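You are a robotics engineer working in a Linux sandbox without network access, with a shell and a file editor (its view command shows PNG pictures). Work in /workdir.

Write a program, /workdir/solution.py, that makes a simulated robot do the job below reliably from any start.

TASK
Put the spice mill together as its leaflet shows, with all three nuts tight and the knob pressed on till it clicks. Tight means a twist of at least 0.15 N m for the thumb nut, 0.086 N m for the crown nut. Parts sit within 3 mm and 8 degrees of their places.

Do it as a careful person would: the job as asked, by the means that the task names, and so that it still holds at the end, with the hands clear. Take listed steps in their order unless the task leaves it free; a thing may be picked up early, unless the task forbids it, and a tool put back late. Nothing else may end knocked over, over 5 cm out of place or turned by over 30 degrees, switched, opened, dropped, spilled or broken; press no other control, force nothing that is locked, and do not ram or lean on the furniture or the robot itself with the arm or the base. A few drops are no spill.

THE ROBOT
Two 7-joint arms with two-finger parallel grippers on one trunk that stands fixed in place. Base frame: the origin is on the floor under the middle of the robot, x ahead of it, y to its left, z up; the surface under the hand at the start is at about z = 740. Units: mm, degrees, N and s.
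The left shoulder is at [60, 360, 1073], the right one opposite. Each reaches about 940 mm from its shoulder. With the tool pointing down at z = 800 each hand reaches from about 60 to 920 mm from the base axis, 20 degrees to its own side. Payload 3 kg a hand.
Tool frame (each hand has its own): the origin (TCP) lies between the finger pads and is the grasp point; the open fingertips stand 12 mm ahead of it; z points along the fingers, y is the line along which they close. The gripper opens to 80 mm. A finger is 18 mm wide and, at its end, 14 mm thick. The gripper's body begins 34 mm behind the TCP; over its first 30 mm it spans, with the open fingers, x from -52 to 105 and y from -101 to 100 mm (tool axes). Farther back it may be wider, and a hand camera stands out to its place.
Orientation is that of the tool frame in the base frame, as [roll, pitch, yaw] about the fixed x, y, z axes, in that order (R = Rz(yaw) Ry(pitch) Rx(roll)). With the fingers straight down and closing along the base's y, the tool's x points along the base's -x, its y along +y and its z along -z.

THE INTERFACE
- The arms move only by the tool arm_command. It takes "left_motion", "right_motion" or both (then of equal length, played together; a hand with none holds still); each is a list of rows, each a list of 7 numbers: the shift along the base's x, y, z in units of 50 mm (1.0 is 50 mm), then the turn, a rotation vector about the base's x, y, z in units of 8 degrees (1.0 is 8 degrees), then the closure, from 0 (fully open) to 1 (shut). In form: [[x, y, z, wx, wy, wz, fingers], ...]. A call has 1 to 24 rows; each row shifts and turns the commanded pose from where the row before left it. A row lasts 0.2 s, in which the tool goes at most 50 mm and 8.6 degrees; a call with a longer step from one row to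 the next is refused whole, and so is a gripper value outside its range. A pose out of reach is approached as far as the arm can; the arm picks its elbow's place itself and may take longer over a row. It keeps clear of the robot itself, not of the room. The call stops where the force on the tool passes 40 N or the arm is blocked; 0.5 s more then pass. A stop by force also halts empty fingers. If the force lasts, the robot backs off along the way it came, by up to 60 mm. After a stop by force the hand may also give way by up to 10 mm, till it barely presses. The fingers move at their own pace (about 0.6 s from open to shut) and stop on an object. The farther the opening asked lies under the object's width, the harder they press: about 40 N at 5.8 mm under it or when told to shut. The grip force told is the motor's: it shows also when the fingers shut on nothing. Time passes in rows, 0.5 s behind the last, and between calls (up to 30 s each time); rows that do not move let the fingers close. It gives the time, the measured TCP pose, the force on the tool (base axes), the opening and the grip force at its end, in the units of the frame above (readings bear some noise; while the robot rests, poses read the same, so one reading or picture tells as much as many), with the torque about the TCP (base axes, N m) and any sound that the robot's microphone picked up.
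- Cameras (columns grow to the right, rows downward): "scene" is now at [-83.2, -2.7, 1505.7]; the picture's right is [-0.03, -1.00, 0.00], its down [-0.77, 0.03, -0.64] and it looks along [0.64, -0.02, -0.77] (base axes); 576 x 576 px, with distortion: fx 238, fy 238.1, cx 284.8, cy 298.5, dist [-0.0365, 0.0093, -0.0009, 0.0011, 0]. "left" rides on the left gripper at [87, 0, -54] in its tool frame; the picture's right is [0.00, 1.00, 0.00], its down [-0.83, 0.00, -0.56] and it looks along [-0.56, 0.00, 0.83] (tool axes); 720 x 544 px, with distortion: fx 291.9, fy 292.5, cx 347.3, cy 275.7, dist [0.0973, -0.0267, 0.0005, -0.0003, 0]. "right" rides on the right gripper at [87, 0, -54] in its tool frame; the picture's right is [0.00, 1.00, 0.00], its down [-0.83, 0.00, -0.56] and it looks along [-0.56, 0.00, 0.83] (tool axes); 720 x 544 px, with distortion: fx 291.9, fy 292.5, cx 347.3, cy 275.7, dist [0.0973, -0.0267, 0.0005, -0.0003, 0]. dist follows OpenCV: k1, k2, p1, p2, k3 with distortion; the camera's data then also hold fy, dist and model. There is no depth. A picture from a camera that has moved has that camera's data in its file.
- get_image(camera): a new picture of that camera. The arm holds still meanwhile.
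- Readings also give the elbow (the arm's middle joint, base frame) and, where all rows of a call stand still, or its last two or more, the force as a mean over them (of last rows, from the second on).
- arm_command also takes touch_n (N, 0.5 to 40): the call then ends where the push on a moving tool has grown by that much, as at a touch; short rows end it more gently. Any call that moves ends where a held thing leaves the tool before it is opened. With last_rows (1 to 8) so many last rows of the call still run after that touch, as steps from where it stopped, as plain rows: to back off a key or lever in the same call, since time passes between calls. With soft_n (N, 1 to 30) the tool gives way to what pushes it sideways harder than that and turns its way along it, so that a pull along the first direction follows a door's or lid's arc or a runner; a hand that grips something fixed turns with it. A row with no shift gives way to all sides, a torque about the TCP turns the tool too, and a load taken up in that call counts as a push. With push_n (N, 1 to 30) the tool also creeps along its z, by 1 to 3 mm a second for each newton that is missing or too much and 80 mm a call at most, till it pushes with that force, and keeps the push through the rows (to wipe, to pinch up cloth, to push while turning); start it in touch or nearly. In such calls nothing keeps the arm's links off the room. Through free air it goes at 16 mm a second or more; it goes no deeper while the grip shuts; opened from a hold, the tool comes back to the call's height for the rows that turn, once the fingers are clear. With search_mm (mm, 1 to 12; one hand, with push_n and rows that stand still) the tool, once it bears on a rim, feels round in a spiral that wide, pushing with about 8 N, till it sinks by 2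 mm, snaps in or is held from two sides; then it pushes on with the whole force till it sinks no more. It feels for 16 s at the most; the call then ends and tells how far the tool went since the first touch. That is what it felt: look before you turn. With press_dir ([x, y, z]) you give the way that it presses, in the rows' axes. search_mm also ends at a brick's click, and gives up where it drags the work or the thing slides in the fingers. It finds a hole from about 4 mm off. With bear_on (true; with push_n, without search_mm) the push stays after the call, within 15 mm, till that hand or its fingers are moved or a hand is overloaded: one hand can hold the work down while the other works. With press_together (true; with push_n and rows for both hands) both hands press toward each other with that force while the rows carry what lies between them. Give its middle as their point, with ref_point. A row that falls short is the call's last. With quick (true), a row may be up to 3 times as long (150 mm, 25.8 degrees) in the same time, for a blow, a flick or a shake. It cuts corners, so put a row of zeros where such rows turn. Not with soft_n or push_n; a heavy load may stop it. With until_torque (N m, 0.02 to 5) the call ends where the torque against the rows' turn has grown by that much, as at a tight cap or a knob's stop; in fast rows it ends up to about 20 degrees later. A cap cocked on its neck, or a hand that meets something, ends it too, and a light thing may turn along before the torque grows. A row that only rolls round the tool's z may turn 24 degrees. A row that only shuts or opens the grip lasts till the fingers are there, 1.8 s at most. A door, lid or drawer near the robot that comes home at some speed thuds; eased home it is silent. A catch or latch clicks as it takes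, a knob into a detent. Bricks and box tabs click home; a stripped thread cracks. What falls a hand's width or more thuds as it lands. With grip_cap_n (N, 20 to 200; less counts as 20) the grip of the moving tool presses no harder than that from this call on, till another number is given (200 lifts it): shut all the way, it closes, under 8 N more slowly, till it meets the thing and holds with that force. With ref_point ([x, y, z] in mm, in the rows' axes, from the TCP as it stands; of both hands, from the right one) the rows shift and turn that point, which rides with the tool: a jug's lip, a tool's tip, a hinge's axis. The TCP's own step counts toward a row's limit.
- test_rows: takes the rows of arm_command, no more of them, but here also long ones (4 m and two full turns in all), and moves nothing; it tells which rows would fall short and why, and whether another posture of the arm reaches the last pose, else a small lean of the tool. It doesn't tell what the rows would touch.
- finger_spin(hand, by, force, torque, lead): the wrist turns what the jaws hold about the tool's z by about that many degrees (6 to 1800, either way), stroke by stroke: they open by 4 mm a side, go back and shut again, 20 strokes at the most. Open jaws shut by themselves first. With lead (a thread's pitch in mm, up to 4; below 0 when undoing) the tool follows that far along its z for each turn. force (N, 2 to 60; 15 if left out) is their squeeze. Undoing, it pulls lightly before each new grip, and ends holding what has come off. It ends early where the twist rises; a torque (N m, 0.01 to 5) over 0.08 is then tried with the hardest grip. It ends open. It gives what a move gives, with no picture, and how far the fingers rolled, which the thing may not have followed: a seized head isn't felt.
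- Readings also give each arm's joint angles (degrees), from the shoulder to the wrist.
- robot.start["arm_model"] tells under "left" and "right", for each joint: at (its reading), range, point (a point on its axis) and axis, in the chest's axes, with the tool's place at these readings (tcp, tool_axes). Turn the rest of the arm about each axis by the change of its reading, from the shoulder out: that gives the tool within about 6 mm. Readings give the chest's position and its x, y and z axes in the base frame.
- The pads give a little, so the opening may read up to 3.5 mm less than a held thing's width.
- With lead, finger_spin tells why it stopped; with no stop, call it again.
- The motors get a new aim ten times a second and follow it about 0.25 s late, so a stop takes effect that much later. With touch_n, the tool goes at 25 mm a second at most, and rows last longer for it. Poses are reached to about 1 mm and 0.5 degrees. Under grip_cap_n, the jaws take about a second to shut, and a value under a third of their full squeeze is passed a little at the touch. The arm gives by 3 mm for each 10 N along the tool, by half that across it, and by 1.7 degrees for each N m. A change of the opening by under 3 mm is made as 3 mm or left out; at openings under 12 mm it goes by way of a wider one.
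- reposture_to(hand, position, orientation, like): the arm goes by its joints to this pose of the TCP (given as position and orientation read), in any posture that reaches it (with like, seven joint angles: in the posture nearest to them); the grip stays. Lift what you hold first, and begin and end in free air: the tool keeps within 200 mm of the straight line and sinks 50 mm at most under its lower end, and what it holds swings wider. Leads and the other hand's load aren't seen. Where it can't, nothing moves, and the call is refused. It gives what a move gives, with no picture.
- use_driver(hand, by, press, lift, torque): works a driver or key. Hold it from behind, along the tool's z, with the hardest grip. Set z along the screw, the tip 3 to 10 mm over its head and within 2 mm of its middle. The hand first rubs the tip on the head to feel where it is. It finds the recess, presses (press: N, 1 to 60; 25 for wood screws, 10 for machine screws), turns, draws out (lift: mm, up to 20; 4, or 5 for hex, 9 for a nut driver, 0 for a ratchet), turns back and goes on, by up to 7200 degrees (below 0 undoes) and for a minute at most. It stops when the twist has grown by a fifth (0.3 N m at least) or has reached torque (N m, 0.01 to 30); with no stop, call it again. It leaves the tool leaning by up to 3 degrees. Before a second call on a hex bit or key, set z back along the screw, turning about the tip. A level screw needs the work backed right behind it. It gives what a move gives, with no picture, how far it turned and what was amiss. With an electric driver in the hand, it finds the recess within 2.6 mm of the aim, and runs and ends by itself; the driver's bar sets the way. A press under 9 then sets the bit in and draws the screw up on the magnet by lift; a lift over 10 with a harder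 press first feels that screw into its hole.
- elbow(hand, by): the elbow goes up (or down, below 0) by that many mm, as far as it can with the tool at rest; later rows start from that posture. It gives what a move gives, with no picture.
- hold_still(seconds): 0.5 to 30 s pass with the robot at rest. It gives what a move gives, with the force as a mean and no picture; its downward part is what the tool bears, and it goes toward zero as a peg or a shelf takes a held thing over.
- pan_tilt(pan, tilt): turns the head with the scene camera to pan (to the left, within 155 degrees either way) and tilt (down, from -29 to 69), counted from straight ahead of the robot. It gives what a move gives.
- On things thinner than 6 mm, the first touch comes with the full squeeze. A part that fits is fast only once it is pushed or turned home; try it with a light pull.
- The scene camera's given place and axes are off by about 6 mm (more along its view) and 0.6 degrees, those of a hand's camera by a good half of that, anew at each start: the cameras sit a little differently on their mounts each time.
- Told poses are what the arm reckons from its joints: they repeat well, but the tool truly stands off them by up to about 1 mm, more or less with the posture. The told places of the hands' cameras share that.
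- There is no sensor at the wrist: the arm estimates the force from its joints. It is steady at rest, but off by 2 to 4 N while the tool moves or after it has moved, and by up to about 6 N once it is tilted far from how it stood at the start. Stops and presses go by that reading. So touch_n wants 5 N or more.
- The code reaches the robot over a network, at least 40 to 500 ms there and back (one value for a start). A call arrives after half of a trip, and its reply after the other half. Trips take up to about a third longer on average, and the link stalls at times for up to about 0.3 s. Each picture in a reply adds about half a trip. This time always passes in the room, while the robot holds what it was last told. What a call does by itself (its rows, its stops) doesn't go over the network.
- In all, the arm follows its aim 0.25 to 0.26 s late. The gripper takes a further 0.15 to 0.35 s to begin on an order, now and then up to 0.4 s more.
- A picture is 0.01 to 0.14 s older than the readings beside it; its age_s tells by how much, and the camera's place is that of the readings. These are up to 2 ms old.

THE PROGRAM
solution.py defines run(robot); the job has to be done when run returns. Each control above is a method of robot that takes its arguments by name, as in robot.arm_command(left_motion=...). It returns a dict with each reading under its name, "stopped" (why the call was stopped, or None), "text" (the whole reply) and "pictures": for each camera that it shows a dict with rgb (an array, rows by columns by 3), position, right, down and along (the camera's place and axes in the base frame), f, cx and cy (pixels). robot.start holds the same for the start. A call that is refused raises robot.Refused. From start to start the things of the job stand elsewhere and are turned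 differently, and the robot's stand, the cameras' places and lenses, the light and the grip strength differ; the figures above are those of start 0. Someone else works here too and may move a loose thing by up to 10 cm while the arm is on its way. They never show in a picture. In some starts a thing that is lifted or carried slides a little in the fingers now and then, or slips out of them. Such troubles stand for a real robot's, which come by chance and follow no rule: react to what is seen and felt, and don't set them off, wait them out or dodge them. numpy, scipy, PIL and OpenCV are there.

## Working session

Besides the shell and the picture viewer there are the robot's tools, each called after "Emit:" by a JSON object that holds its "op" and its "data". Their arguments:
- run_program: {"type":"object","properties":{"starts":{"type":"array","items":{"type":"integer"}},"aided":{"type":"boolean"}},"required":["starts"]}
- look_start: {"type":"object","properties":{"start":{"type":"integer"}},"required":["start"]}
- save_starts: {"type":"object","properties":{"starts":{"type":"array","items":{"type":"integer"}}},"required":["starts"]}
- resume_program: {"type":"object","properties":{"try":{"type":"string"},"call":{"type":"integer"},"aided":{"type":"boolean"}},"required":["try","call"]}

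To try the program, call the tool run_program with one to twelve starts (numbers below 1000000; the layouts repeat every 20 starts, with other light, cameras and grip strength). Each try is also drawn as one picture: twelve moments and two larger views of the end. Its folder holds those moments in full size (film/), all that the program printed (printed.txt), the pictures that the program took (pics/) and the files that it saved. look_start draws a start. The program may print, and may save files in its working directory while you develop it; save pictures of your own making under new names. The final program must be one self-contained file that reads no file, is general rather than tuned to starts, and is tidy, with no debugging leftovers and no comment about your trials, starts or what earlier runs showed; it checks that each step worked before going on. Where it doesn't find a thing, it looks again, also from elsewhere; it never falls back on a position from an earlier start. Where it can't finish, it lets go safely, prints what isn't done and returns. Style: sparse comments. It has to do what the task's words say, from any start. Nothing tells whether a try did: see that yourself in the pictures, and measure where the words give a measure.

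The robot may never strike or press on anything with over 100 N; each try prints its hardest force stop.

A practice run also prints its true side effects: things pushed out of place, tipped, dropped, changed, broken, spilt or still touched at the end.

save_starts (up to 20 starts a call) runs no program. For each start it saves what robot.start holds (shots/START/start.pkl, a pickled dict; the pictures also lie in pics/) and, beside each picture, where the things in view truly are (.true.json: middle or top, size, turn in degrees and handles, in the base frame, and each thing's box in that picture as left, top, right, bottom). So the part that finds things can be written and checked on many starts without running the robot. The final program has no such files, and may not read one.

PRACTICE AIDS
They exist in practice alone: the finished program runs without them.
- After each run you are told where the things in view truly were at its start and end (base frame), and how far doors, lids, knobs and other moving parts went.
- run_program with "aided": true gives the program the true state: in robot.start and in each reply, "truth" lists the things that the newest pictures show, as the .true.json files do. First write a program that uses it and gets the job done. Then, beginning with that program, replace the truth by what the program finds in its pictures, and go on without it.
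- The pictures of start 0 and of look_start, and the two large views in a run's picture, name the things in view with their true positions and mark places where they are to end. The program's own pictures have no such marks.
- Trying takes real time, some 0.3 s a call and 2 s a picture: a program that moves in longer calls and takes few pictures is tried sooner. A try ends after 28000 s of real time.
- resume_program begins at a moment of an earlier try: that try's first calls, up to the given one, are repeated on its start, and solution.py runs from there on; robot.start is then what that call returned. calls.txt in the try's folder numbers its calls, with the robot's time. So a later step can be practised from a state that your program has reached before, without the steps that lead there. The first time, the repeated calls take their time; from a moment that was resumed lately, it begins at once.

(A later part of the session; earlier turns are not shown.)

View /workdir/runs/002_start1/pics/000_scene.png

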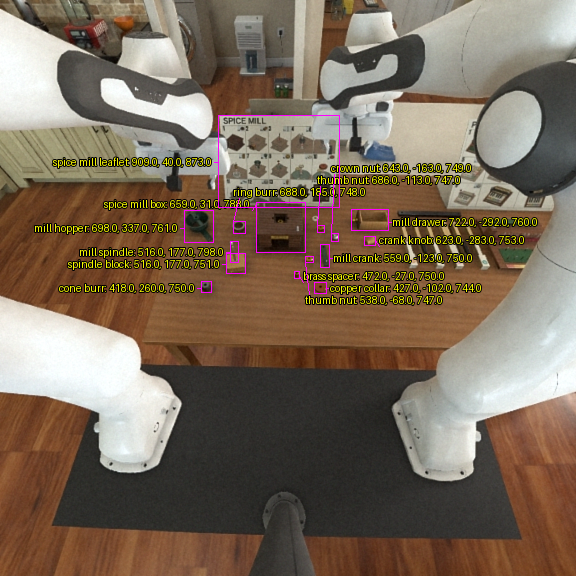

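```bash
cd /workdir; cat > tab.py <<'E'
import json,collections
T=collections.defaultdict(list)
for s in range(20):
    seen={}
    for c in ('scene','left','right'):
        for t in json.load(open(f'shots/{s}/pics/000_{c}.true.json'))['things']:
            seen[(t['name'],tuple(t.get('centre',t.get('top',[]))))]=t
    for k,t in seen.items(): T[k[0]].append((s,t))
for n,l in T.items():
    print(n)
    for s,t in l: print('  ',s,{k:v for k,v in t.items() if k not in('name','box')})
E
python3 tab.py | sed "s/'//g; s/\.0//g" | cut -c1-150
```

```text
spice mill box
   0 {centre: [638, -7, 788], size: [170, 170, 96], yaw: -90, tilt: 0, foot_top_z: [740, 836]}
   1 {centre: [659, 31, 788], size: [170, 170, 96], yaw: -90, tilt: 0, foot_top_z: [740, 836]}
   2 {centre: [770, 104, 788], size: [170, 170, 96], yaw: -97, tilt: 0, foot_top_z: [740, 836]}
   3 {centre: [694, 59, 788], size: [170, 170, 96], yaw: 13, tilt: 0, foot_top_z: [740, 836]}
   4 {centre: [605, -40, 788], size: [170, 170, 96], yaw: -3, tilt: 0, foot_top_z: [740, 836]}
   5 {centre: [722, -3, 788], size: [170, 170, 96], yaw: 100, tilt: 0, foot_top_z: [740, 836]}
   6 {centre: [660, -10, 788], size: [170, 170, 96], yaw: -90, tilt: 0, foot_top_z: [740, 836]}
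   7 {centre: [688, -5, 788], size: [170, 170, 96], yaw: -177, tilt: 0, foot_top_z: [740, 836]}
   8 {centre: [697, 17, 788], size: [170, 170, 96], yaw: -92, tilt: 0, foot_top_z: [740, 836]}
   9 {centre: [710, 40, 788], size: [170, 170, 96], yaw: -90, tilt: 0, foot_top_z: [740, 836]}
   10 {centre: [597, 36, 788], size: [170, 170, 96], yaw: 179, tilt: 0, foot_top_z: [740, 836]}
   11 {centre: [702, 35, 788], size: [170, 170, 96], yaw: -177, tilt: 0, foot_top_z: [740, 836]}
   12 {centre: [638, -107, 788], size: [170, 170, 96], yaw: 89, tilt: 0, foot_top_z: [740, 836]}
   13 {centre: [748, 107, 788], size: [170, 170, 96], yaw: -96, tilt: 0, foot_top_z: [740, 836]}
   14 {centre: [688, -60, 788], size: [170, 170, 96], yaw: 77, tilt: 0, foot_top_z: [740, 836]}
   15 {centre: [760, 40, 788], size: [170, 170, 96], yaw: -90, tilt: 0, foot_top_z: [740, 836]}
   16 {centre: [655, -39, 788], size: [170, 170, 96], yaw: -11, tilt: 0, foot_top_z: [740, 836]}
   17 {centre: [719, -76, 788], size: [170, 170, 96], yaw: -73, tilt: 0, foot_top_z: [740, 836]}
   18 {centre: [662, 108, 788], size: [170, 170, 96], yaw: -97, tilt: 0, foot_top_z: [740, 836]}
   19 {centre: [693, 33, 788], size: [170, 170, 96], yaw: -96, tilt: 0, foot_top_z: [740, 836]}
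mill drawer
   0 {centre: [477, -247, 760], size: [64, 129, 40], yaw: -96, tilt: 0, foot_top_z: [740, 780]}
   1 {centre: [722, -292, 760], size: [64, 129, 40], yaw: 179, tilt: 0, foot_top_z: [740, 780]}
   2 {centre: [460, -149, 760], size: [64, 129, 40], yaw: 164, tilt: 0, foot_top_z: [740, 780]}
   3 {centre: [578, -114, 760], size: [64, 129, 40], yaw: -85, tilt: 0, foot_top_z: [740, 780]}
   4 {centre: [538, -225, 760], size: [64, 129, 40], yaw: -114, tilt: 0, foot_top_z: [740, 780]}
   5 {centre: [516, -117, 760], size: [64, 129, 40], yaw: -83, tilt: 0, foot_top_z: [740, 780]}
   6 {centre: [603, -161, 760], size: [64, 129, 40], yaw: 80, tilt: 0, foot_top_z: [740, 780]}
   7 {centre: [472, -122, 760], size: [64, 129, 40], yaw: 31, tilt: 0, foot_top_z: [740, 780]}
   8 {centre: [418, -91, 760], size: [64, 129, 40], yaw: -93, tilt: 0, foot_top_z: [740, 780]}
   9 {centre: [807, -291, 760], size: [64, 129, 40], yaw: -73, tilt: 0, foot_top_z: [740, 780]}
   10 {centre: [567, -219, 760], size: [64, 129, 40], yaw: -149, tilt: 0, foot_top_z: [740, 780]}
   11 {centre: [501, -37, 760], size: [64, 129, 40], yaw: -178, tilt: 0, foot_top_z: [740, 780]}
   12 {centre: [473, 43, 760], size: [64, 129, 40], yaw: 90, tilt: 0, foot_top_z: [740, 780]}
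   13 {centre: [555, -40, 760], size: [64, 129, 40], yaw: -68, tilt: 0, foot_top_z: [740, 780]}
   14 {centre: [587, -430, 760], size: [64, 129, 40], yaw: -84, tilt: 0, foot_top_z: [740, 780]}
   15 {centre: [654, -141, 760], size: [64, 129, 40], yaw: -111, tilt: 0, foot_top_z: [740, 780]}
   16 {centre: [463, -86, 760], size: [64, 129, 40], yaw: 90, tilt: 0, foot_top_z: [740, 780]}
   17 {centre: [614, -268, 760], size: [64, 129, 40], yaw: 109, tilt: 0, foot_top_z: [740, 780]}
   18 {centre: [483, 39, 760], size: [64, 129, 40], yaw: -84, tilt: 0, foot_top_z: [740, 780]}
   19 {centre: [470, -23, 760], size: [64, 129, 40], yaw: -38, tilt: 0, foot_top_z: [740, 780]}
mill spindle
   0 {centre: [582, 190, 798], size: [15, 15, 104], yaw: -78, tilt: 0, foot_top_z: [746, 850]}
   1 {centre: [516, 177, 798], size: [15, 15, 104], yaw: -80, tilt: 0, foot_top_z: [746, 850]}
   2 {centre: [715, 250, 798], size: [15, 15, 104], yaw: -100, tilt: 0, foot_top_z: [746, 850]}
   3 {centre: [566, 232, 798], size: [15, 15, 104], yaw: -119, tilt: 0, foot_top_z: [746, 850]}
   4 {centre: [753, 69, 798], size: [15, 15, 104], yaw: -92, tilt: 0, foot_top_z: [746, 850]}
   5 {centre: [695, 173, 798], size: [15, 15, 104], yaw: -76, tilt: 0, foot_top_z: [746, 850]}
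   6 {centre: [562, 128, 798], size: [15, 15, 104], yaw: -79, tilt: 0, foot_top_z: [746, 850]}
   7 {centre: [746, 183, 798], size: [15, 15, 104], yaw: -109, tilt: 0, foot_top_z: [746, 850]}
   8 {centre: [692, 217, 798], size: [15, 15, 104], yaw: -63, tilt: 0, foot_top_z: [746, 850]}
   9 {centre: [747, 215, 798], size: [15, 15, 104], yaw: -102, tilt: 0, foot_top_z: [746, 850]}
   10 {centre: [741, 195, 798], size: [15, 15, 104], yaw: -77, tilt: 0, foot_top_z: [746, 850]}
   11 {centre: [729, 197, 798], size: [15, 15, 104], yaw: -56, tilt: 0, foot_top_z: [746, 850]}
   12 {centre: [624, 114, 798], size: [15, 15, 104], yaw: -87, tilt: 0, foot_top_z: [746, 850]}
   13 {centre: [749, 253, 798], size: [15, 15, 104], yaw: -107, tilt: 0, foot_top_z: [746, 850]}
   14 {centre: [672, 95, 798], size: [15, 15, 104], yaw: -108, tilt: 0, foot_top_z: [746, 850]}
   15 {centre: [621, 85, 798], size: [15, 15, 104], yaw: -80, tilt: 0, foot_top_z: [746, 850]}
   16 {centre: [597, 120, 798], size: [15, 15, 104], yaw: -85, tilt: 0, foot_top_z: [746, 850]}
   17 {centre: [613, 84, 798], size: [15, 15, 104], yaw: -69, tilt: 0, foot_top_z: [746, 850]}
   18 {centre: [713, 256, 798], size: [15, 15, 104], yaw: -103, tilt: 0, foot_top_z: [746, 850]}
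   19 {centre: [697, 217, 798], size: [15, 15, 104], yaw: -84, tilt: 0, foot_top_z: [746, 850]}
cone burr
   0 {centre: [710, 114, 750], size: [30, 30, 20], yaw: 2, tilt: 0, foot_top_z: [740, 760]}
   1 {centre: [418, 260, 750], size: [30, 30, 20], yaw: -86, tilt: 0, foot_top_z: [740, 760]}
   2 {centre: [546, 205, 750], size: [30, 30, 20], yaw: -93, tilt: 0, foot_top_z: [740, 760]}
   3 {centre: [432, 324, 750], size: [30, 30, 20], yaw: 4, tilt: 0, foot_top_z: [740, 760]}
   4 {centre: [535, 139, 750], size: [30, 30, 20], yaw: 101, tilt: 0, foot_top_z: [740, 760]}
   5 {centre: [551, 62, 750], size: [30, 30, 20], yaw: 91, tilt: 0, foot_top_z: [740, 760]}
   6 {centre: [522, -43, 750], size: [30, 30, 20], yaw: -34, tilt: 0, foot_top_z: [740, 760]}
   7 {centre: [452, 9, 750], size: [30, 30, 20], yaw: 62, tilt: 0, foot_top_z: [740, 760]}
   8 {centre: [425, 174, 750], size: [30, 30, 20], yaw: -168, tilt: 0, foot_top_z: [740, 760]}
   9 {centre: [531, 192, 750], size: [30, 30, 20], yaw: -89, tilt: 0, foot_top_z: [740, 760]}
   10 {centre: [446, 150, 750], size: [30, 30, 20], yaw: 64, tilt: 0, foot_top_z: [740, 760]}
   11 {centre: [502, 263, 750], size: [30, 30, 20], yaw: -153, tilt: 0, foot_top_z: [740, 760]}
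   12 {centre: [451, -200, 750], size: [30, 30, 20], yaw: -64, tilt: 0, foot_top_z: [740, 760]}
   13 {centre: [583, 194, 750], size: [30, 30, 20], yaw: 56, tilt: 0, foot_top_z: [740, 760]}
   14 {centre: [382, 219, 750], size: [30, 30, 20], yaw: -43, tilt: 0, foot_top_z: [740, 760]}
   15 {centre: [622, -17, 750], size: [30, 30, 20], yaw: -84, tilt: 0, foot_top_z: [740, 760]}
   16 {centre: [515, 54, 750], size: [30, 30, 20], yaw: 51, tilt: 0, foot_top_z: [740, 760]}
   17 {centre: [519, 192, 750], size: [30, 30, 20], yaw: -137, tilt: 0, foot_top_z: [740, 760]}
   18 {centre: [494, 111, 750], size: [30, 30, 20], yaw: -168, tilt: 0, foot_top_z: [740, 760]}
   19 {centre: [777, 245, 750], size: [30, 30, 20], yaw: 156, tilt: 0, foot_top_z: [740, 760]}
ring burr
   0 {centre: [377, 164, 748], size: [56, 45, 16], yaw: -123, tilt: 0, foot_top_z: [740, 756]}
   1 {centre: [688, 185, 748], size: [56, 45, 16], yaw: -155, tilt: 0, foot_top_z: [740, 756]}
   2 {centre: [590, 406, 748], size: [56, 45, 16], yaw: 66, tilt: 0, foot_top_z: [740, 756]}
   3 {centre: [510, -25, 748], size: [56, 45, 16], yaw: 25, tilt: 0, foot_top_z: [740, 756]}
   4 {centre: [457, 53, 748], size: [56, 45, 16], yaw: -31, tilt: 0, foot_top_z: [740, 756]}
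   5 {centre: [437, 117, 748], size: [56, 45, 16], yaw: -4, tilt: 0, foot_top_z: [740, 756]}
   6 {centre: [464, 255, 748], size: [56, 45, 16], yaw: 35, tilt: 0, foot_top_z: [740, 756]}
   7 {centre: [535, 319, 748], size: [56, 45, 16], yaw: -100, tilt: 0, foot_top_z: [740, 756]}
   8 {centre: [523, -24, 748], size: [56, 45, 16], yaw: -90, tilt: 0, foot_top_z: [740, 756]}
   9 {centre: [556, 76, 748], size: [56, 45, 16], yaw: -173, tilt: 0, foot_top_z: [740, 756]}
   10 {centre: [436, 310, 748], size: [56, 45, 16], yaw: 82, tilt: 0, foot_top_z: [740, 756]}
   11 {centre: [370, 91, 748], size: [56, 45, 16], yaw: -3, tilt: 0, foot_top_z: [740, 756]}
   12 {centre: [461, 160, 748], size: [56, 45, 16], yaw: -129, tilt: 0, foot_top_z: [740, 756]}
   13 {centre: [449, 298, 748], size: [56, 45, 16], yaw: 136, tilt: 0, foot_top_z: [740, 756]}
   14 {centre: [474, -7, 748], size: [56, 45, 16], yaw: -109, tilt: 0, foot_top_z: [740, 756]}
   15 {centre: [816, 193, 748], size: [56, 45, 16], yaw: 22, tilt: 0, foot_top_z: [740, 756]}
   16 {centre: [495, 147, 748], size: [56, 45, 16], yaw: 15, tilt: 0, foot_top_z: [740, 756]}
   17 {centre: [504, 11, 748], size: [56, 45, 16], yaw: 5, tilt: 0, foot_top_z: [740, 756]}
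   18 {centre: [405, 221, 748], size: [56, 45, 16], yaw: 76, tilt: 0, foot_top_z: [740, 756]}
   19 {centre: [472, 317, 748], size: [56, 45, 16], yaw: -34, tilt: 0, foot_top_z: [740, 756]}
brass spacer
   0 {centre: [505, 93, 750], size: [16, 16, 20], yaw: 91, tilt: 0, foot_top_z: [740, 760]}
   1 {centre: [472, -27, 750], size: [16, 16, 20], yaw: -97, tilt: 0, foot_top_z: [740, 760]}
   2 {centre: [533, 145, 750], size: [16, 16, 20], yaw: -163, tilt: 0, foot_top_z: [740, 760]}
   3 {centre: [763, -89, 750], size: [16, 16, 20], yaw: 10, tilt: 0, foot_top_z: [740, 760]}
   4 {centre: [440, 233, 750], size: [16, 16, 20], yaw: -26, tilt: 0, foot_top_z: [740, 760]}
   5 {centre: [596, 17, 750], size: [16, 16, 20], yaw: 132, tilt: 0, foot_top_z: [740, 760]}
   6 {centre: [445, 17, 750], size: [16, 16, 20], yaw: 50, tilt: 0, foot_top_z: [740, 760]}
   7 {centre: [424, 105, 750], size: [16, 16, 20], yaw: 73, tilt: 0, foot_top_z: [740, 760]}
   8 {centre: [593, -127, 750], size: [16, 16, 20], yaw: -128, tilt: 0, foot_top_z: [740, 760]}
   9 {centre: [560, 272, 750], size: [16, 16, 20], yaw: 136, tilt: 0, foot_top_z: [740, 760]}
   10 {centre: [545, 372, 750], size: [16, 16, 20], yaw: -157, tilt: 0, foot_top_z: [740, 760]}
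   11 {centre: [460, -170, 750], size: [16, 16, 20], yaw: 5, tilt: 0, foot_top_z: [740, 760]}
   12 {centre: [592, 8, 750], size: [16, 16, 20], yaw: 58, tilt: 0, foot_top_z: [740, 760]}
   13 {centre: [826, -96, 750], size: [16, 16, 20], yaw: -109, tilt: 0, foot_top_z: [740, 760]}
   14 {centre: [490, 163, 750], size: [16, 16, 20], yaw: -136, tilt: 0, foot_top_z: [740, 760]}
   15 {centre: [858, -89, 750], size: [16, 16, 20], yaw: 91, tilt: 0, foot_top_z: [740, 760]}
   16 {centre: [786, 42, 750], size: [16, 16, 20], yaw: -167, tilt: 0, foot_top_z: [740, 760]}
   17 {centre: [560, -156, 750], size: [16, 16, 20], yaw: 40, tilt: 0, foot_top_z: [740, 760]}
   18 {centre: [591, -112, 750], size: [16, 16, 20], yaw: -135, tilt: 0, foot_top_z: [740, 760]}
   19 {centre: [706, -91, 750], size: [16, 16, 20], yaw: 173, tilt: 0, foot_top_z: [740, 760]}
mill hopper
   0 {centre: [685, 255, 761], size: [147, 147, 42], yaw: -135, tilt: 0, foot_top_z: [740, 782]}
   1 {centre: [698, 337, 761], size: [147, 147, 42], yaw: -98, tilt: 0, foot_top_z: [740, 782]}
   2 {centre: [803, 402, 761], size: [147, 147, 42], yaw: 18, tilt: 0, foot_top_z: [740, 782]}
   3 {centre: [681, 306, 761], size: [147, 147, 42], yaw: -134, tilt: 0, foot_top_z: [740, 782]}
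   4 {centre: [685, 205, 761], size: [147, 147, 42], yaw: -135, tilt: 0, foot_top_z: [740, 782]}
   5 {centre: [731, 265, 761], size: [147, 147, 42], yaw: -134, tilt: 0, foot_top_z: [740, 782]}
   6 {centre: [651, 300, 761], size: [147, 147, 42], yaw: -156, tilt: 0, foot_top_z: [740, 782]}
   7 {centre: [685, 305, 761], size: [147, 147, 42], yaw: -135, tilt: 0, foot_top_z: [740, 782]}
   8 {centre: [683, 313, 761], size: [147, 147, 42], yaw: -137, tilt: 0, foot_top_z: [740, 782]}
   9 {centre: [740, 306, 761], size: [147, 147, 42], yaw: -133, tilt: 0, foot_top_z: [740, 782]}
   10 {centre: [685, 305, 761], size: [147, 147, 42], yaw: -135, tilt: 0, foot_top_z: [740, 782]}
   11 {centre: [685, 315, 761], size: [147, 147, 42], yaw: -136, tilt: 0, foot_top_z: [740, 782]}
   12 {centre: [685, 205, 761], size: [147, 147, 42], yaw: -135, tilt: 0, foot_top_z: [740, 782]}
   13 {centre: [741, 416, 761], size: [147, 147, 42], yaw: -141, tilt: 0, foot_top_z: [740, 782]}
   14 {centre: [660, 255, 761], size: [147, 147, 42], yaw: 68, tilt: 0, foot_top_z: [740, 782]}
   15 {centre: [762, 346, 761], size: [147, 147, 42], yaw: -91, tilt: 0, foot_top_z: [740, 782]}
   16 {centre: [677, 210, 761], size: [147, 147, 42], yaw: -131, tilt: 0, foot_top_z: [740, 782]}
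   17 {centre: [739, 213, 761], size: [147, 147, 42], yaw: -133, tilt: 0, foot_top_z: [740, 782]}
   18 {centre: [685, 355, 761], size: [147, 147, 42], yaw: -135, tilt: 0, foot_top_z: [740, 782]}
   19 {centre: [689, 378, 761], size: [147, 147, 42], yaw: -108, tilt: 0, foot_top_z: [740, 782]}
nylon washer
   0 {centre: [459, 117, 742], size: [22, 22, 5], yaw: -116, tilt: 0, foot_top_z: [740, 745]}
   1 {centre: [744, -98, 742], size: [22, 22, 5], yaw: 147, tilt: 0, foot_top_z: [740, 745]}
   2 {centre: [710, -272, 742], size: [22, 22, 5], yaw: -56, tilt: 0, foot_top_z: [740, 745]}
   3 {centre: [371, 174, 742], size: [22, 22, 5], yaw: -121, tilt: 0, foot_top_z: [740, 745]}
   4 {centre: [415, -312, 742], size: [22, 22, 5], yaw: 54, tilt: 0, foot_top_z: [740, 745]}
   5 {centre: [505, -2, 742], size: [22, 22, 5], yaw: 174, tilt: 0, foot_top_z: [740, 745]}
   6 {centre: [464, 188, 742], size: [22, 22, 5], yaw: 117, tilt: 0, foot_top_z: [740, 745]}
   7 {centre: [545, 211, 742], size: [22, 22, 5], yaw: 50, tilt: 0, foot_top_z: [740, 745]}
   8 {centre: [537, 344, 742], size: [22, 22, 5], yaw: 104, tilt: 0, foot_top_z: [740, 745]}
   9 {centre: [576, -53, 742], size: [22, 22, 5], yaw: -126, tilt: 0, foot_top_z: [740, 745]}
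   10 {centre: [727, -43, 742], size: [22, 22, 5], yaw: -80, tilt: 0, foot_top_z: [740, 745]}
   11 {centre: [564, -41, 742], size: [22, 22, 5], yaw: 93, tilt: 0, foot_top_z: [740, 745]}
   12 {centre: [536, 167, 742], size: [22, 22, 5], yaw: -137, tilt: 0, foot_top_z: [740, 745]}
   13 {centre: [551, 259, 742], size: [22, 22, 5], yaw: -38, tilt: 0, foot_top_z: [740, 745]}
   14 {centre: [715, -259, 742], size: [22, 22, 5], yaw: 2, tilt: 0, foot_top_z: [740, 745]}
   15 {centre: [767, -197, 742], size: [22, 22, 5], yaw: 34, tilt: 0, foot_top_z: [740, 745]}
   16 {centre: [526, -202, 742], size: [22, 22, 5], yaw: 166, tilt: 0, foot_top_z: [740, 745]}
< truncated lines 166-170 >
..._z: [740, 748]}
   1 {centre: [427, -102, 744], size: [38, 38, 8], yaw: -162, tilt: 0, foot_top_z: [740, 748]}
   2 {centre: [626, 312, 744], size: [38, 38, 8], yaw: -88, tilt: 0, foot_top_z: [740, 748]}
   3 {centre: [339, -168, 744], size: [38, 38, 8], yaw: -61, tilt: 0, foot_top_z: [740, 748]}
   4 {centre: [416, -176, 744], size: [38, 38, 8], yaw: 126, tilt: 0, foot_top_z: [740, 748]}
   5 {centre: [584, 132, 744], size: [38, 38, 8], yaw: 105, tilt: 0, foot_top_z: [740, 748]}
   6 {centre: [423, -41, 744], size: [38, 38, 8], yaw: 162, tilt: 0, foot_top_z: [740, 748]}
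   7 {centre: [362, 150, 744], size: [38, 38, 8], yaw: 158, tilt: 0, foot_top_z: [740, 748]}
   8 {centre: [546, -248, 744], size: [38, 38, 8], yaw: -118, tilt: 0, foot_top_z: [740, 748]}
   9 {centre: [633, -126, 744], size: [38, 38, 8], yaw: 32, tilt: 0, foot_top_z: [740, 748]}
   10 {centre: [504, 247, 744], size: [38, 38, 8], yaw: 142, tilt: 0, foot_top_z: [740, 748]}
   11 {centre: [460, 162, 744], size: [38, 38, 8], yaw: 77, tilt: 0, foot_top_z: [740, 748]}
   12 {centre: [559, -416, 744], size: [38, 38, 8], yaw: -32, tilt: 0, foot_top_z: [740, 748]}
   13 {centre: [774, -75, 744], size: [38, 38, 8], yaw: -27, tilt: 0, foot_top_z: [740, 748]}
   14 {centre: [640, -232, 744], size: [38, 38, 8], yaw: -164, tilt: 0, foot_top_z: [740, 748]}
   15 {centre: [473, -40, 744], size: [38, 38, 8], yaw: -142, tilt: 0, foot_top_z: [740, 748]}
   16 {centre: [532, -335, 744], size: [38, 38, 8], yaw: -52, tilt: 0, foot_top_z: [740, 748]}
   17 {centre: [463, -210, 744], size: [38, 38, 8], yaw: 138, tilt: 0, foot_top_z: [740, 748]}
   18 {centre: [631, -31, 744], size: [38, 38, 8], yaw: -3, tilt: 0, foot_top_z: [740, 748]}
   19 {centre: [567, 196, 744], size: [38, 38, 8], yaw: -123, tilt: 0, foot_top_z: [740, 748]}
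mill crank
   0 {centre: [672, -189, 750], size: [92, 18, 20], yaw: -15, tilt: 0, foot_top_z: [740, 760]}
   1 {centre: [559, -123, 750], size: [92, 18, 20], yaw: -176, tilt: 0, foot_top_z: [740, 760]}
   2 {centre: [615, 107, 750], size: [92, 18, 20], yaw: 29, tilt: 0, foot_top_z: [740, 760]}
   3 {centre: [584, -208, 750], size: [92, 18, 20], yaw: -15, tilt: 0, foot_top_z: [740, 760]}
   4 {centre: [676, -221, 750], size: [92, 18, 20], yaw: -15, tilt: 0, foot_top_z: [740, 760]}
   5 {centre: [635, -265, 750], size: [92, 18, 20], yaw: -153, tilt: 0, foot_top_z: [740, 760]}
   6 {centre: [745, -198, 750], size: [92, 18, 20], yaw: -177, tilt: 0, foot_top_z: [740, 760]}
   7 {centre: [647, -169, 750], size: [92, 18, 20], yaw: -80, tilt: 0, foot_top_z: [740, 760]}
   8 {centre: [714, -121, 750], size: [92, 18, 20], yaw: 35, tilt: 0, foot_top_z: [740, 760]}
   9 {centre: [646, -333, 750], size: [92, 18, 20], yaw: -72, tilt: 0, foot_top_z: [740, 760]}
   10 {centre: [392, 52, 750], size: [92, 18, 20], yaw: 103, tilt: 0, foot_top_z: [740, 760]}
   11 {centre: [681, -243, 750], size: [92, 18, 20], yaw: 70, tilt: 0, foot_top_z: [740, 760]}
   12 {centre: [683, -315, 750], size: [92, 18, 20], yaw: -105, tilt: 0, foot_top_z: [740, 760]}
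   13 {centre: [511, 75, 750], size: [92, 18, 20], yaw: -49, tilt: 0, foot_top_z: [740, 760]}
   14 {centre: [409, -182, 750], size: [92, 18, 20], yaw: -18, tilt: 0, foot_top_z: [740, 760]}
   15 {centre: [658, -330, 750], size: [92, 18, 20], yaw: 61, tilt: 0, foot_top_z: [740, 760]}
   16 {centre: [588, -309, 750], size: [92, 18, 20], yaw: -95, tilt: 0, foot_top_z: [740, 760]}
   17 {centre: [874, -402, 750], size: [92, 18, 20], yaw: 14, tilt: 0, foot_top_z: [740, 760]}
   18 {centre: [640, -176, 750], size: [92, 18, 20], yaw: -23, tilt: 0, foot_top_z: [740, 760]}
   19 {centre: [692, -149, 750], size: [92, 18, 20], yaw: 12, tilt: 0, foot_top_z: [740, 760]}
thumb nut
   0 {centre: [746, -381, 747], size: [25, 25, 14], yaw: 179, tilt: 0, foot_top_z: [740, 754]}
   0 {centre: [354, -258, 747], size: [25, 25, 14], yaw: -119, tilt: 0, foot_top_z: [740, 754]}
   1 {centre: [538, -68, 747], size: [25, 25, 14], yaw: 145, tilt: 0, foot_top_z: [740, 754]}
   1 {centre: [686, -113, 747], size: [25, 25, 14], yaw: 161, tilt: 0, foot_top_z: [740, 754]}
   2 {centre: [831, -58, 747], size: [25, 25, 14], yaw: 19, tilt: 0, foot_top_z: [740, 754]}
   2 {centre: [933, -273, 747], size: [25, 25, 14], yaw: 103, tilt: 0, foot_top_z: [740, 754]}
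   3 {centre: [732, -224, 747], size: [25, 25, 14], yaw: 164, tilt: 0, foot_top_z: [740, 754]}
   3 {centre: [596, -347, 747], size: [25, 25, 14], yaw: -59, tilt: 0, foot_top_z: [740, 754]}
   4 {centre: [654, -295, 747], size: [25, 25, 14], yaw: 168, tilt: 0, foot_top_z: [740, 754]}
   4 {centre: [655, -410, 747], size: [25, 25, 14], yaw: 120, tilt: 0, foot_top_z: [740, 754]}
   5 {centre: [823, -214, 747], size: [25, 25, 14], yaw: 93, tilt: 0, foot_top_z: [740, 754]}
   5 {centre: [718, -311, 747], size: [25, 25, 14], yaw: 101, tilt: 0, foot_top_z: [740, 754]}
   6 {centre: [443, -253, 747], size: [25, 25, 14], yaw: -130, tilt: 0, foot_top_z: [740, 754]}
   6 {centre: [479, -127, 747], size: [25, 25, 14], yaw: -107, tilt: 0, foot_top_z: [740, 754]}
   7 {centre: [487, 77, 747], size: [25, 25, 14], yaw: -81, tilt: 0, foot_top_z: [740, 754]}
   7 {centre: [624, -358, 747], size: [25, 25, 14], yaw: 67, tilt: 0, foot_top_z: [740, 754]}
   8 {centre: [863, -250, 747], size: [25, 25, 14], yaw: -71, tilt: 0, foot_top_z: [740, 754]}
   8 {centre: [651, -234, 747], size: [25, 25, 14], yaw: -178, tilt: 0, foot_top_z: [740, 754]}
   9 {centre: [525, -153, 747], size: [25, 25, 14], yaw: 99, tilt: 0, foot_top_z: [740, 754]}
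   9 {centre: [757, -88, 747], size: [25, 25, 14], yaw: -20, tilt: 0, foot_top_z: [740, 754]}
   10 {centre: [374, -191, 747], size: [25, 25, 14], yaw: -161, tilt: 0, foot_top_z: [740, 754]}
   10 {centre: [387, -91, 747], size: [25, 25, 14], yaw: -153, tilt: 0, foot_top_z: [740, 754]}
   11 {centre: [536, 115, 747], size: [25, 25, 14], yaw: -158, tilt: 0, foot_top_z: [740, 754]}
   11 {centre: [457, -253, 747], size: [25, 25, 14], yaw: 66, tilt: 0, foot_top_z: [740, 754]}
   12 {centre: [384, -39, 747], size: [25, 25, 14], yaw: 108, tilt: 0, foot_top_z: [740, 754]}
   12 {centre: [586, -262, 747], size: [25, 25, 14], yaw: -26, tilt: 0, foot_top_z: [740, 754]}
   13 {centre: [830, -217, 747], size: [25, 25, 14], yaw: 98, tilt: 0, foot_top_z: [740, 754]}
   13 {centre: [656, 238, 747], size: [25, 25, 14], yaw: 2, tilt: 0, foot_top_z: [740, 754]}
   14 {centre: [554, 7, 747], size: [25, 25, 14], yaw: 92, tilt: 0, foot_top_z: [740, 754]}
   14 {centre: [809, -306, 747], size: [25, 25, 14], yaw: 22, tilt: 0, foot_top_z: [740, 754]}
   15 {centre: [871, -197, 747], size: [25, 25, 14], yaw: 153, tilt: 0, foot_top_z: [740, 754]}
   15 {centre: [780, -95, 747], size: [25, 25, 14], yaw: -130, tilt: 0, foot_top_z: [740, 754]}
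   16 {centre: [446, -220, 747], size: [25, 25, 14], yaw: -58, tilt: 0, foot_top_z: [740, 754]}
   16 {centre: [738, -232, 747], size: [25, 25, 14], yaw: 26, tilt: 0, foot_top_z: [740, 754]}
   17 {centre: [781, -245, 747], size: [25, 25, 14], yaw: -105, tilt: 0, foot_top_z: [740, 754]}
   17 {centre: [576, -107, 747], size: [25, 25, 14], yaw: -80, tilt: 0, foot_top_z: [740, 754]}
   18 {centre: [772, -187, 747], size: [25, 25, 14], yaw: 171, tilt: 0, foot_top_z: [740, 754]}
   18 {centre: [436, -182, 747], size: [25, 25, 14], yaw: -25, tilt: 0, foot_top_z: [740, 754]}
   19 {centre: [765, -232, 747], size: [25, 25, 14], yaw: 125, tilt: 0, foot_top_z: [740, 754]}
   19 {centre: [769, -90, 747], size: [25, 25, 14], yaw: -11, tilt: 0, foot_top_z: [740, 754]}
crown nut
   0 {centre: [757, -161, 749], size: [23, 23, 19], yaw: -36, tilt: 0, foot_top_z: [740, 759]}
   1 {centre: [643, -163, 749], size: [23, 23, 19], yaw: 8, tilt: 0, foot_top_z: [740, 759]}
   2 {centre: [746, -107, 749], size: [23, 23, 19], yaw: -177, tilt: 0, foot_top_z: [740, 759]}
   3 {centre: [378, -57, 749], size: [23, 23, 19], yaw: -178, tilt: 0, foot_top_z: [740, 759]}
   4 {centre: [782, -221, 749], size: [23, 23, 19], yaw: -57, tilt: 0, foot_top_z: [740, 759]}
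   5 {centre: [688, -189, 749], size: [23, 23, 19], yaw: -103, tilt: 0, foot_top_z: [740, 759]}
   6 {centre: [516, -396, 749], size: [23, 23, 19], yaw: -170, tilt: 0, foot_top_z: [740, 759]}
   7 {centre: [720, -182, 749], size: [23, 23, 19], yaw: -179, tilt: 0, foot_top_z: [740, 759]}
   8 {centre: [629, -189, 749], size: [23, 23, 19], yaw: -70, tilt: 0, foot_top_z: [740, 759]}
   9 {centre: [463, -13, 749], size: [23, 23, 19], yaw: -79, tilt: 0, foot_top_z: [740, 759]}
   10 {centre: [347, -242, 749], size: [23, 23, 19], yaw: 154, tilt: 0, foot_top_z: [740, 759]}
   11 {centre: [658, -143, 749], size: [23, 23, 19], yaw: 159, tilt: 0, foot_top_z: [740, 759]}
   12 {centre: [623, -340, 749], size: [23, 23, 19], yaw: -49, tilt: 0, foot_top_z: [740, 759]}
   13 {centre: [652, -273, 749], size: [23, 23, 19], yaw: 179, tilt: 0, foot_top_z: [740, 759]}
   14 {centre: [737, -346, 749], size: [23, 23, 19], yaw: -172, tilt: 0, foot_top_z: [740, 759]}
   15 {centre: [709, -241, 749], size: [23, 23, 19], yaw: 84, tilt: 0, foot_top_z: [740, 759]}
   16 {centre: [835, -358, 749], size: [23, 23, 19], yaw: 42, tilt: 0, foot_top_z: [740, 759]}
   17 {centre: [589, -366, 749], size: [23, 23, 19], yaw: -30, tilt: 0, foot_top_z: [740, 759]}
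   18 {centre: [755, -138, 749], size: [23, 23, 19], yaw: 143, tilt: 0, foot_top_z: [740, 759]}
   19 {centre: [658, -223, 749], size: [23, 23, 19], yaw: -32, tilt: 0, foot_top_z: [740, 759]}
crank knob
   0 {centre: [390, 29, 753], size: [26, 26, 34], yaw: -136, tilt: 90, foot_top_z: [740, 766]}
   1 {centre: [623, -283, 753], size: [26, 26, 34], yaw: 119, tilt: 90, foot_top_z: [740, 766]}
   2 {centre: [539, -4, 753], size: [26, 26, 34], yaw: 141, tilt: 90, foot_top_z: [740, 766]}
   3 {centre: [739, -139, 753], size: [26, 26, 34], yaw: 96, tilt: 90, foot_top_z: [740, 766]}
   4 {centre: [752, -311, 753], size: [26, 26, 34], yaw: -74, tilt: 90, foot_top_z: [740, 766]}
   5 {centre: [755, -139, 753], size: [26, 26, 34], yaw: 27, tilt: 90, foot_top_z: [740, 766]}
   6 {centre: [757, -142, 753], size: [26, 26, 34], yaw: -133, tilt: 90, foot_top_z: [740, 766]}
   7 {centre: [575, -230, 753], size: [26, 26, 34], yaw: 154, tilt: 90, foot_top_z: [740, 766]}
   8 {centre: [498, 84, 753], size: [26, 26, 34], yaw: 73, tilt: 90, foot_top_z: [740, 766]}
   9 {centre: [516, -228, 753], size: [26, 26, 34], yaw: -115, tilt: 90, foot_top_z: [740, 766]}
   10 {centre: [634, -361, 753], size: [26, 26, 34], yaw: 145, tilt: 90, foot_top_z: [740, 766]}
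   11 {centre: [762, -97, 753], size: [26, 26, 34], yaw: -20, tilt: 90, foot_top_z: [740, 766]}
   12 {centre: [780, -390, 753], size: [26, 26, 34], yaw: -126, tilt: 90, foot_top_z: [740, 766]}
   13 {centre: [509, -289, 753], size: [26, 26, 34], yaw: 99, tilt: 90, foot_top_z: [740, 766]}
   14 {centre: [564, -234, 753], size: [26, 26, 34], yaw: -18, tilt: 90, foot_top_z: [740, 766]}
   15 {centre: [889, -286, 753], size: [26, 26, 34], yaw: 118, tilt: 90, foot_top_z: [740, 766]}
   16 {centre: [659, -256, 753], size: [26, 26, 34], yaw: -1, tilt: 90, foot_top_z: [740, 766]}
   17 {centre: [520, -357, 753], size: [26, 26, 34], yaw: -163, tilt: 90, foot_top_z: [740, 766]}
   18 {centre: [797, -297, 753], size: [26, 26, 34], yaw: 167, tilt: 90, foot_top_z: [740, 766]}
   19 {centre: [671, -279, 753], size: [26, 26, 34], yaw: 32, tilt: 90, foot_top_z: [740, 766]}
spindle block
   0 {centre: [582, 190, 751], size: [60, 60, 22], yaw: -78, tilt: 0, foot_top_z: [740, 762]}
   1 {centre: [516, 177, 751], size: [60, 60, 22], yaw: -80, tilt: 0, foot_top_z: [740, 762]}
   2 {centre: [715, 250, 751], size: [60, 60, 22], yaw: -100, tilt: 0, foot_top_z: [740, 762]}
   3 {centre: [566, 232, 751], size: [60, 60, 22], yaw: -119, tilt: 0, foot_top_z: [740, 762]}
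   4 {centre: [753, 69, 751], size: [60, 60, 22], yaw: -92, tilt: 0, foot_top_z: [740, 762]}
   5 {centre: [695, 173, 751], size: [60, 60, 22], yaw: -76, tilt: 0, foot_top_z: [740, 762]}
   6 {centre: [562, 128, 751], size: [60, 60, 22], yaw: -79, tilt: 0, foot_top_z: [740, 762]}
   7 {centre: [746, 183, 751], size: [60, 60, 22], yaw: -109, tilt: 0, foot_top_z: [740, 762]}
   8 {centre: [692, 217, 751], size: [60, 60, 22], yaw: -63, tilt: 0, foot_top_z: [740, 762]}
   9 {centre: [747, 215, 751], size: [60, 60, 22], yaw: -102, tilt: 0, foot_top_z: [740, 762]}
   10 {centre: [741, 195, 751], size: [60, 60, 22], yaw: -77, tilt: 0, foot_top_z: [740, 762]}
   11 {centre: [729, 197, 751], size: [60, 60, 22], yaw: -56, tilt: 0, foot_top_z: [740, 762]}
   12 {centre: [624, 114, 751], size: [60, 60, 22], yaw: -87, tilt: 0, foot_top_z: [740, 762]}
   13 {centre: [749, 253, 751], size: [60, 60, 22], yaw: -107, tilt: 0, foot_top_z: [740, 762]}
   14 {centre: [672, 95, 751], size: [60, 60, 22], yaw: -108, tilt: 0, foot_top_z: [740, 762]}
   15 {centre: [621, 85, 751], size: [60, 60, 22], yaw: -80, tilt: 0, foot_top_z: [740, 762]}
   16 {centre: [597, 120, 751], size: [60, 60, 22], yaw: -85, tilt: 0, foot_top_z: [740, 762]}
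   17 {centre: [613, 84, 751], size: [60, 60, 22], yaw: -69, tilt: 0, foot_top_z: [740, 762]}
   18 {centre: [713, 256, 751], size: [60, 60, 22], yaw: -103, tilt: 0, foot_top_z: [740, 762]}
   19 {centre: [697, 217, 751], size: [60, 60, 22], yaw: -84, tilt: 0, foot_top_z: [740, 762]}
orange dot key
   0 {centre: [620, -465, 749], size: [22, 211, 18], yaw: -90, tilt: 0, foot_top_z: [740, 758]}
   3 {centre: [620, -415, 749], size: [22, 211, 18], yaw: -90, tilt: 0, foot_top_z: [740, 758]}
   5 {centre: [670, -465, 749], size: [22, 211, 18], yaw: -90, tilt: 0, foot_top_z: [740, 758]}
   6 {centre: [620, -465, 749], size: [22, 211, 18], yaw: -90, tilt: 0, foot_top_z: [740, 758]}
   7 {centre: [620, -415, 749], size: [22, 211, 18], yaw: -90, tilt: 0, foot_top_z: [740, 758]}
   8 {centre: [620, -415, 749], size: [22, 211, 18], yaw: -90, tilt: 0, foot_top_z: [740, 758]}
   9 {centre: [670, -415, 749], size: [22, 211, 18], yaw: -90, tilt: 0, foot_top_z: [740, 758]}
   10 {centre: [620, -415, 749], size: [22, 211, 18], yaw: -90, tilt: 0, foot_top_z: [740, 758]}
   11 {centre: [620, -415, 749], size: [22, 211, 18], yaw: -90, tilt: 0, foot_top_z: [740, 758]}
   12 {centre: [620, -515, 749], size: [22, 211, 18], yaw: -90, tilt: 0, foot_top_z: [740, 758]}
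   13 {centre: [670, -365, 749], size: [22, 211, 18], yaw: -90, tilt: 0, foot_top_z: [740, 758]}
   14 {centre: [620, -515, 749], size: [22, 211, 18], yaw: -90, tilt: 0, foot_top_z: [740, 758]}
   16 {centre: [620, -515, 749], size: [22, 211, 18], yaw: -90, tilt: 0, foot_top_z: [740, 758]}
   17 {centre: [670, -515, 749], size: [22, 211, 18], yaw: -90, tilt: 0, foot_top_z: [740, 758]}
   18 {centre: [620, -365, 749], size: [22, 211, 18], yaw: -90, tilt: 0, foot_top_z: [740, 758]}
   19 {centre: [670, -415, 749], size: [22, 211, 18], yaw: -90, tilt: 0, foot_top_z: [740, 758]}
spice mill leaflet
   1 {centre: [909, 40, 873], size: [420, 193, 265], yaw: -90, tilt: 0, foot_top_z: [740, 1005]}
```

```bash
cd /workdir; python3 -c "
import cv2
a=cv2.imread('shots/1/pics/000_scene.png')[100:310,170:400]
cv2.imwrite('pics/a.png',cv2.resize(a,None,fx=5,fy=5,interpolation=cv2.INTER_CUBIC))
a=cv2.imread('shots/1/pics/000_left.png')[::-1,::-1]
cv2.imwrite('pics/b.png',cv2.resize(a,None,fx=2,fy=2,interpolation=cv2.INTER_CUBIC))
"; cat shots/1/pics/000_left.true.json | head -c 1500
```

```text
{"time_s": 0.0, "things": [{"name": "spice mill box", "centre": [659.0, 31.0, 788.0], "size": [170.0, 170.0, 96.0], "yaw": -90.0, "tilt": 0, "foot_top_z": [740.0, 836.0], "box": [84, 206, 273, 342]}, {"name": "mill drawer", "centre": [722.0, -292.0, 760.0], "size": [64.0, 129.0, 40.0], "yaw": 179.0, "tilt": 0, "foot_top_z": [740.0, 780.0], "box": [-29, 282, 37, 334]}, {"name": "mill spindle", "centre": [516.0, 177.0, 798.0], "size": [15.0, 15.0, 104.0], "yaw": -80.0, "tilt": 0, "foot_top_z": [746.0, 850.0], "box": [276, 161, 300, 197]}, {"name": "cone burr", "centre": [418.0, 260.0, 750.0], "size": [30.0, 30.0, 20.0], "yaw": -86.0, "tilt": 0, "foot_top_z": [740.0, 760.0], "box": [353, 37, 385,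 77]}, {"name": "ring burr", "centre": [688.0, 185.0, 748.0], "size": [56.0, 45.0, 16.0], "yaw": -155.0, "tilt": 0, "foot_top_z": [740.0, 756.0], "box": [297, 265, 328, 297]}, {"name": "brass spacer", "centre": [472.0, -27.0, 750.0], "size": [16.0, 16.0, 20.0], "yaw": -97.0, "tilt": 0, "foot_top_z": [740.0, 760.0], "box": [78, 106, 108, 127]}, {"name": "mill hopper", "centre": [698.0, 337.0, 761.0], "size": [147.0, 147.0, 42.0], "yaw": -98.0, "tilt": 0, "foot_top_z": [740.0, 782.0], "box": [371, 238, 444, 323]}, {"name": "nylon washer", "centre": [744.0, -98.0, 742.0], "size": [22.0, 22.0, 5.0], "yaw": 147.0, "tilt": 0, "foot_top_z": [740.0, 745.0]}, {"name": "copper collar", "centre": [427.0, -102.0, 744.0], "size": [38.0, 38.0, 8.0], "yaw": -162.0, "tilt": 0, "foot_top_z": [740.0, 748.
```

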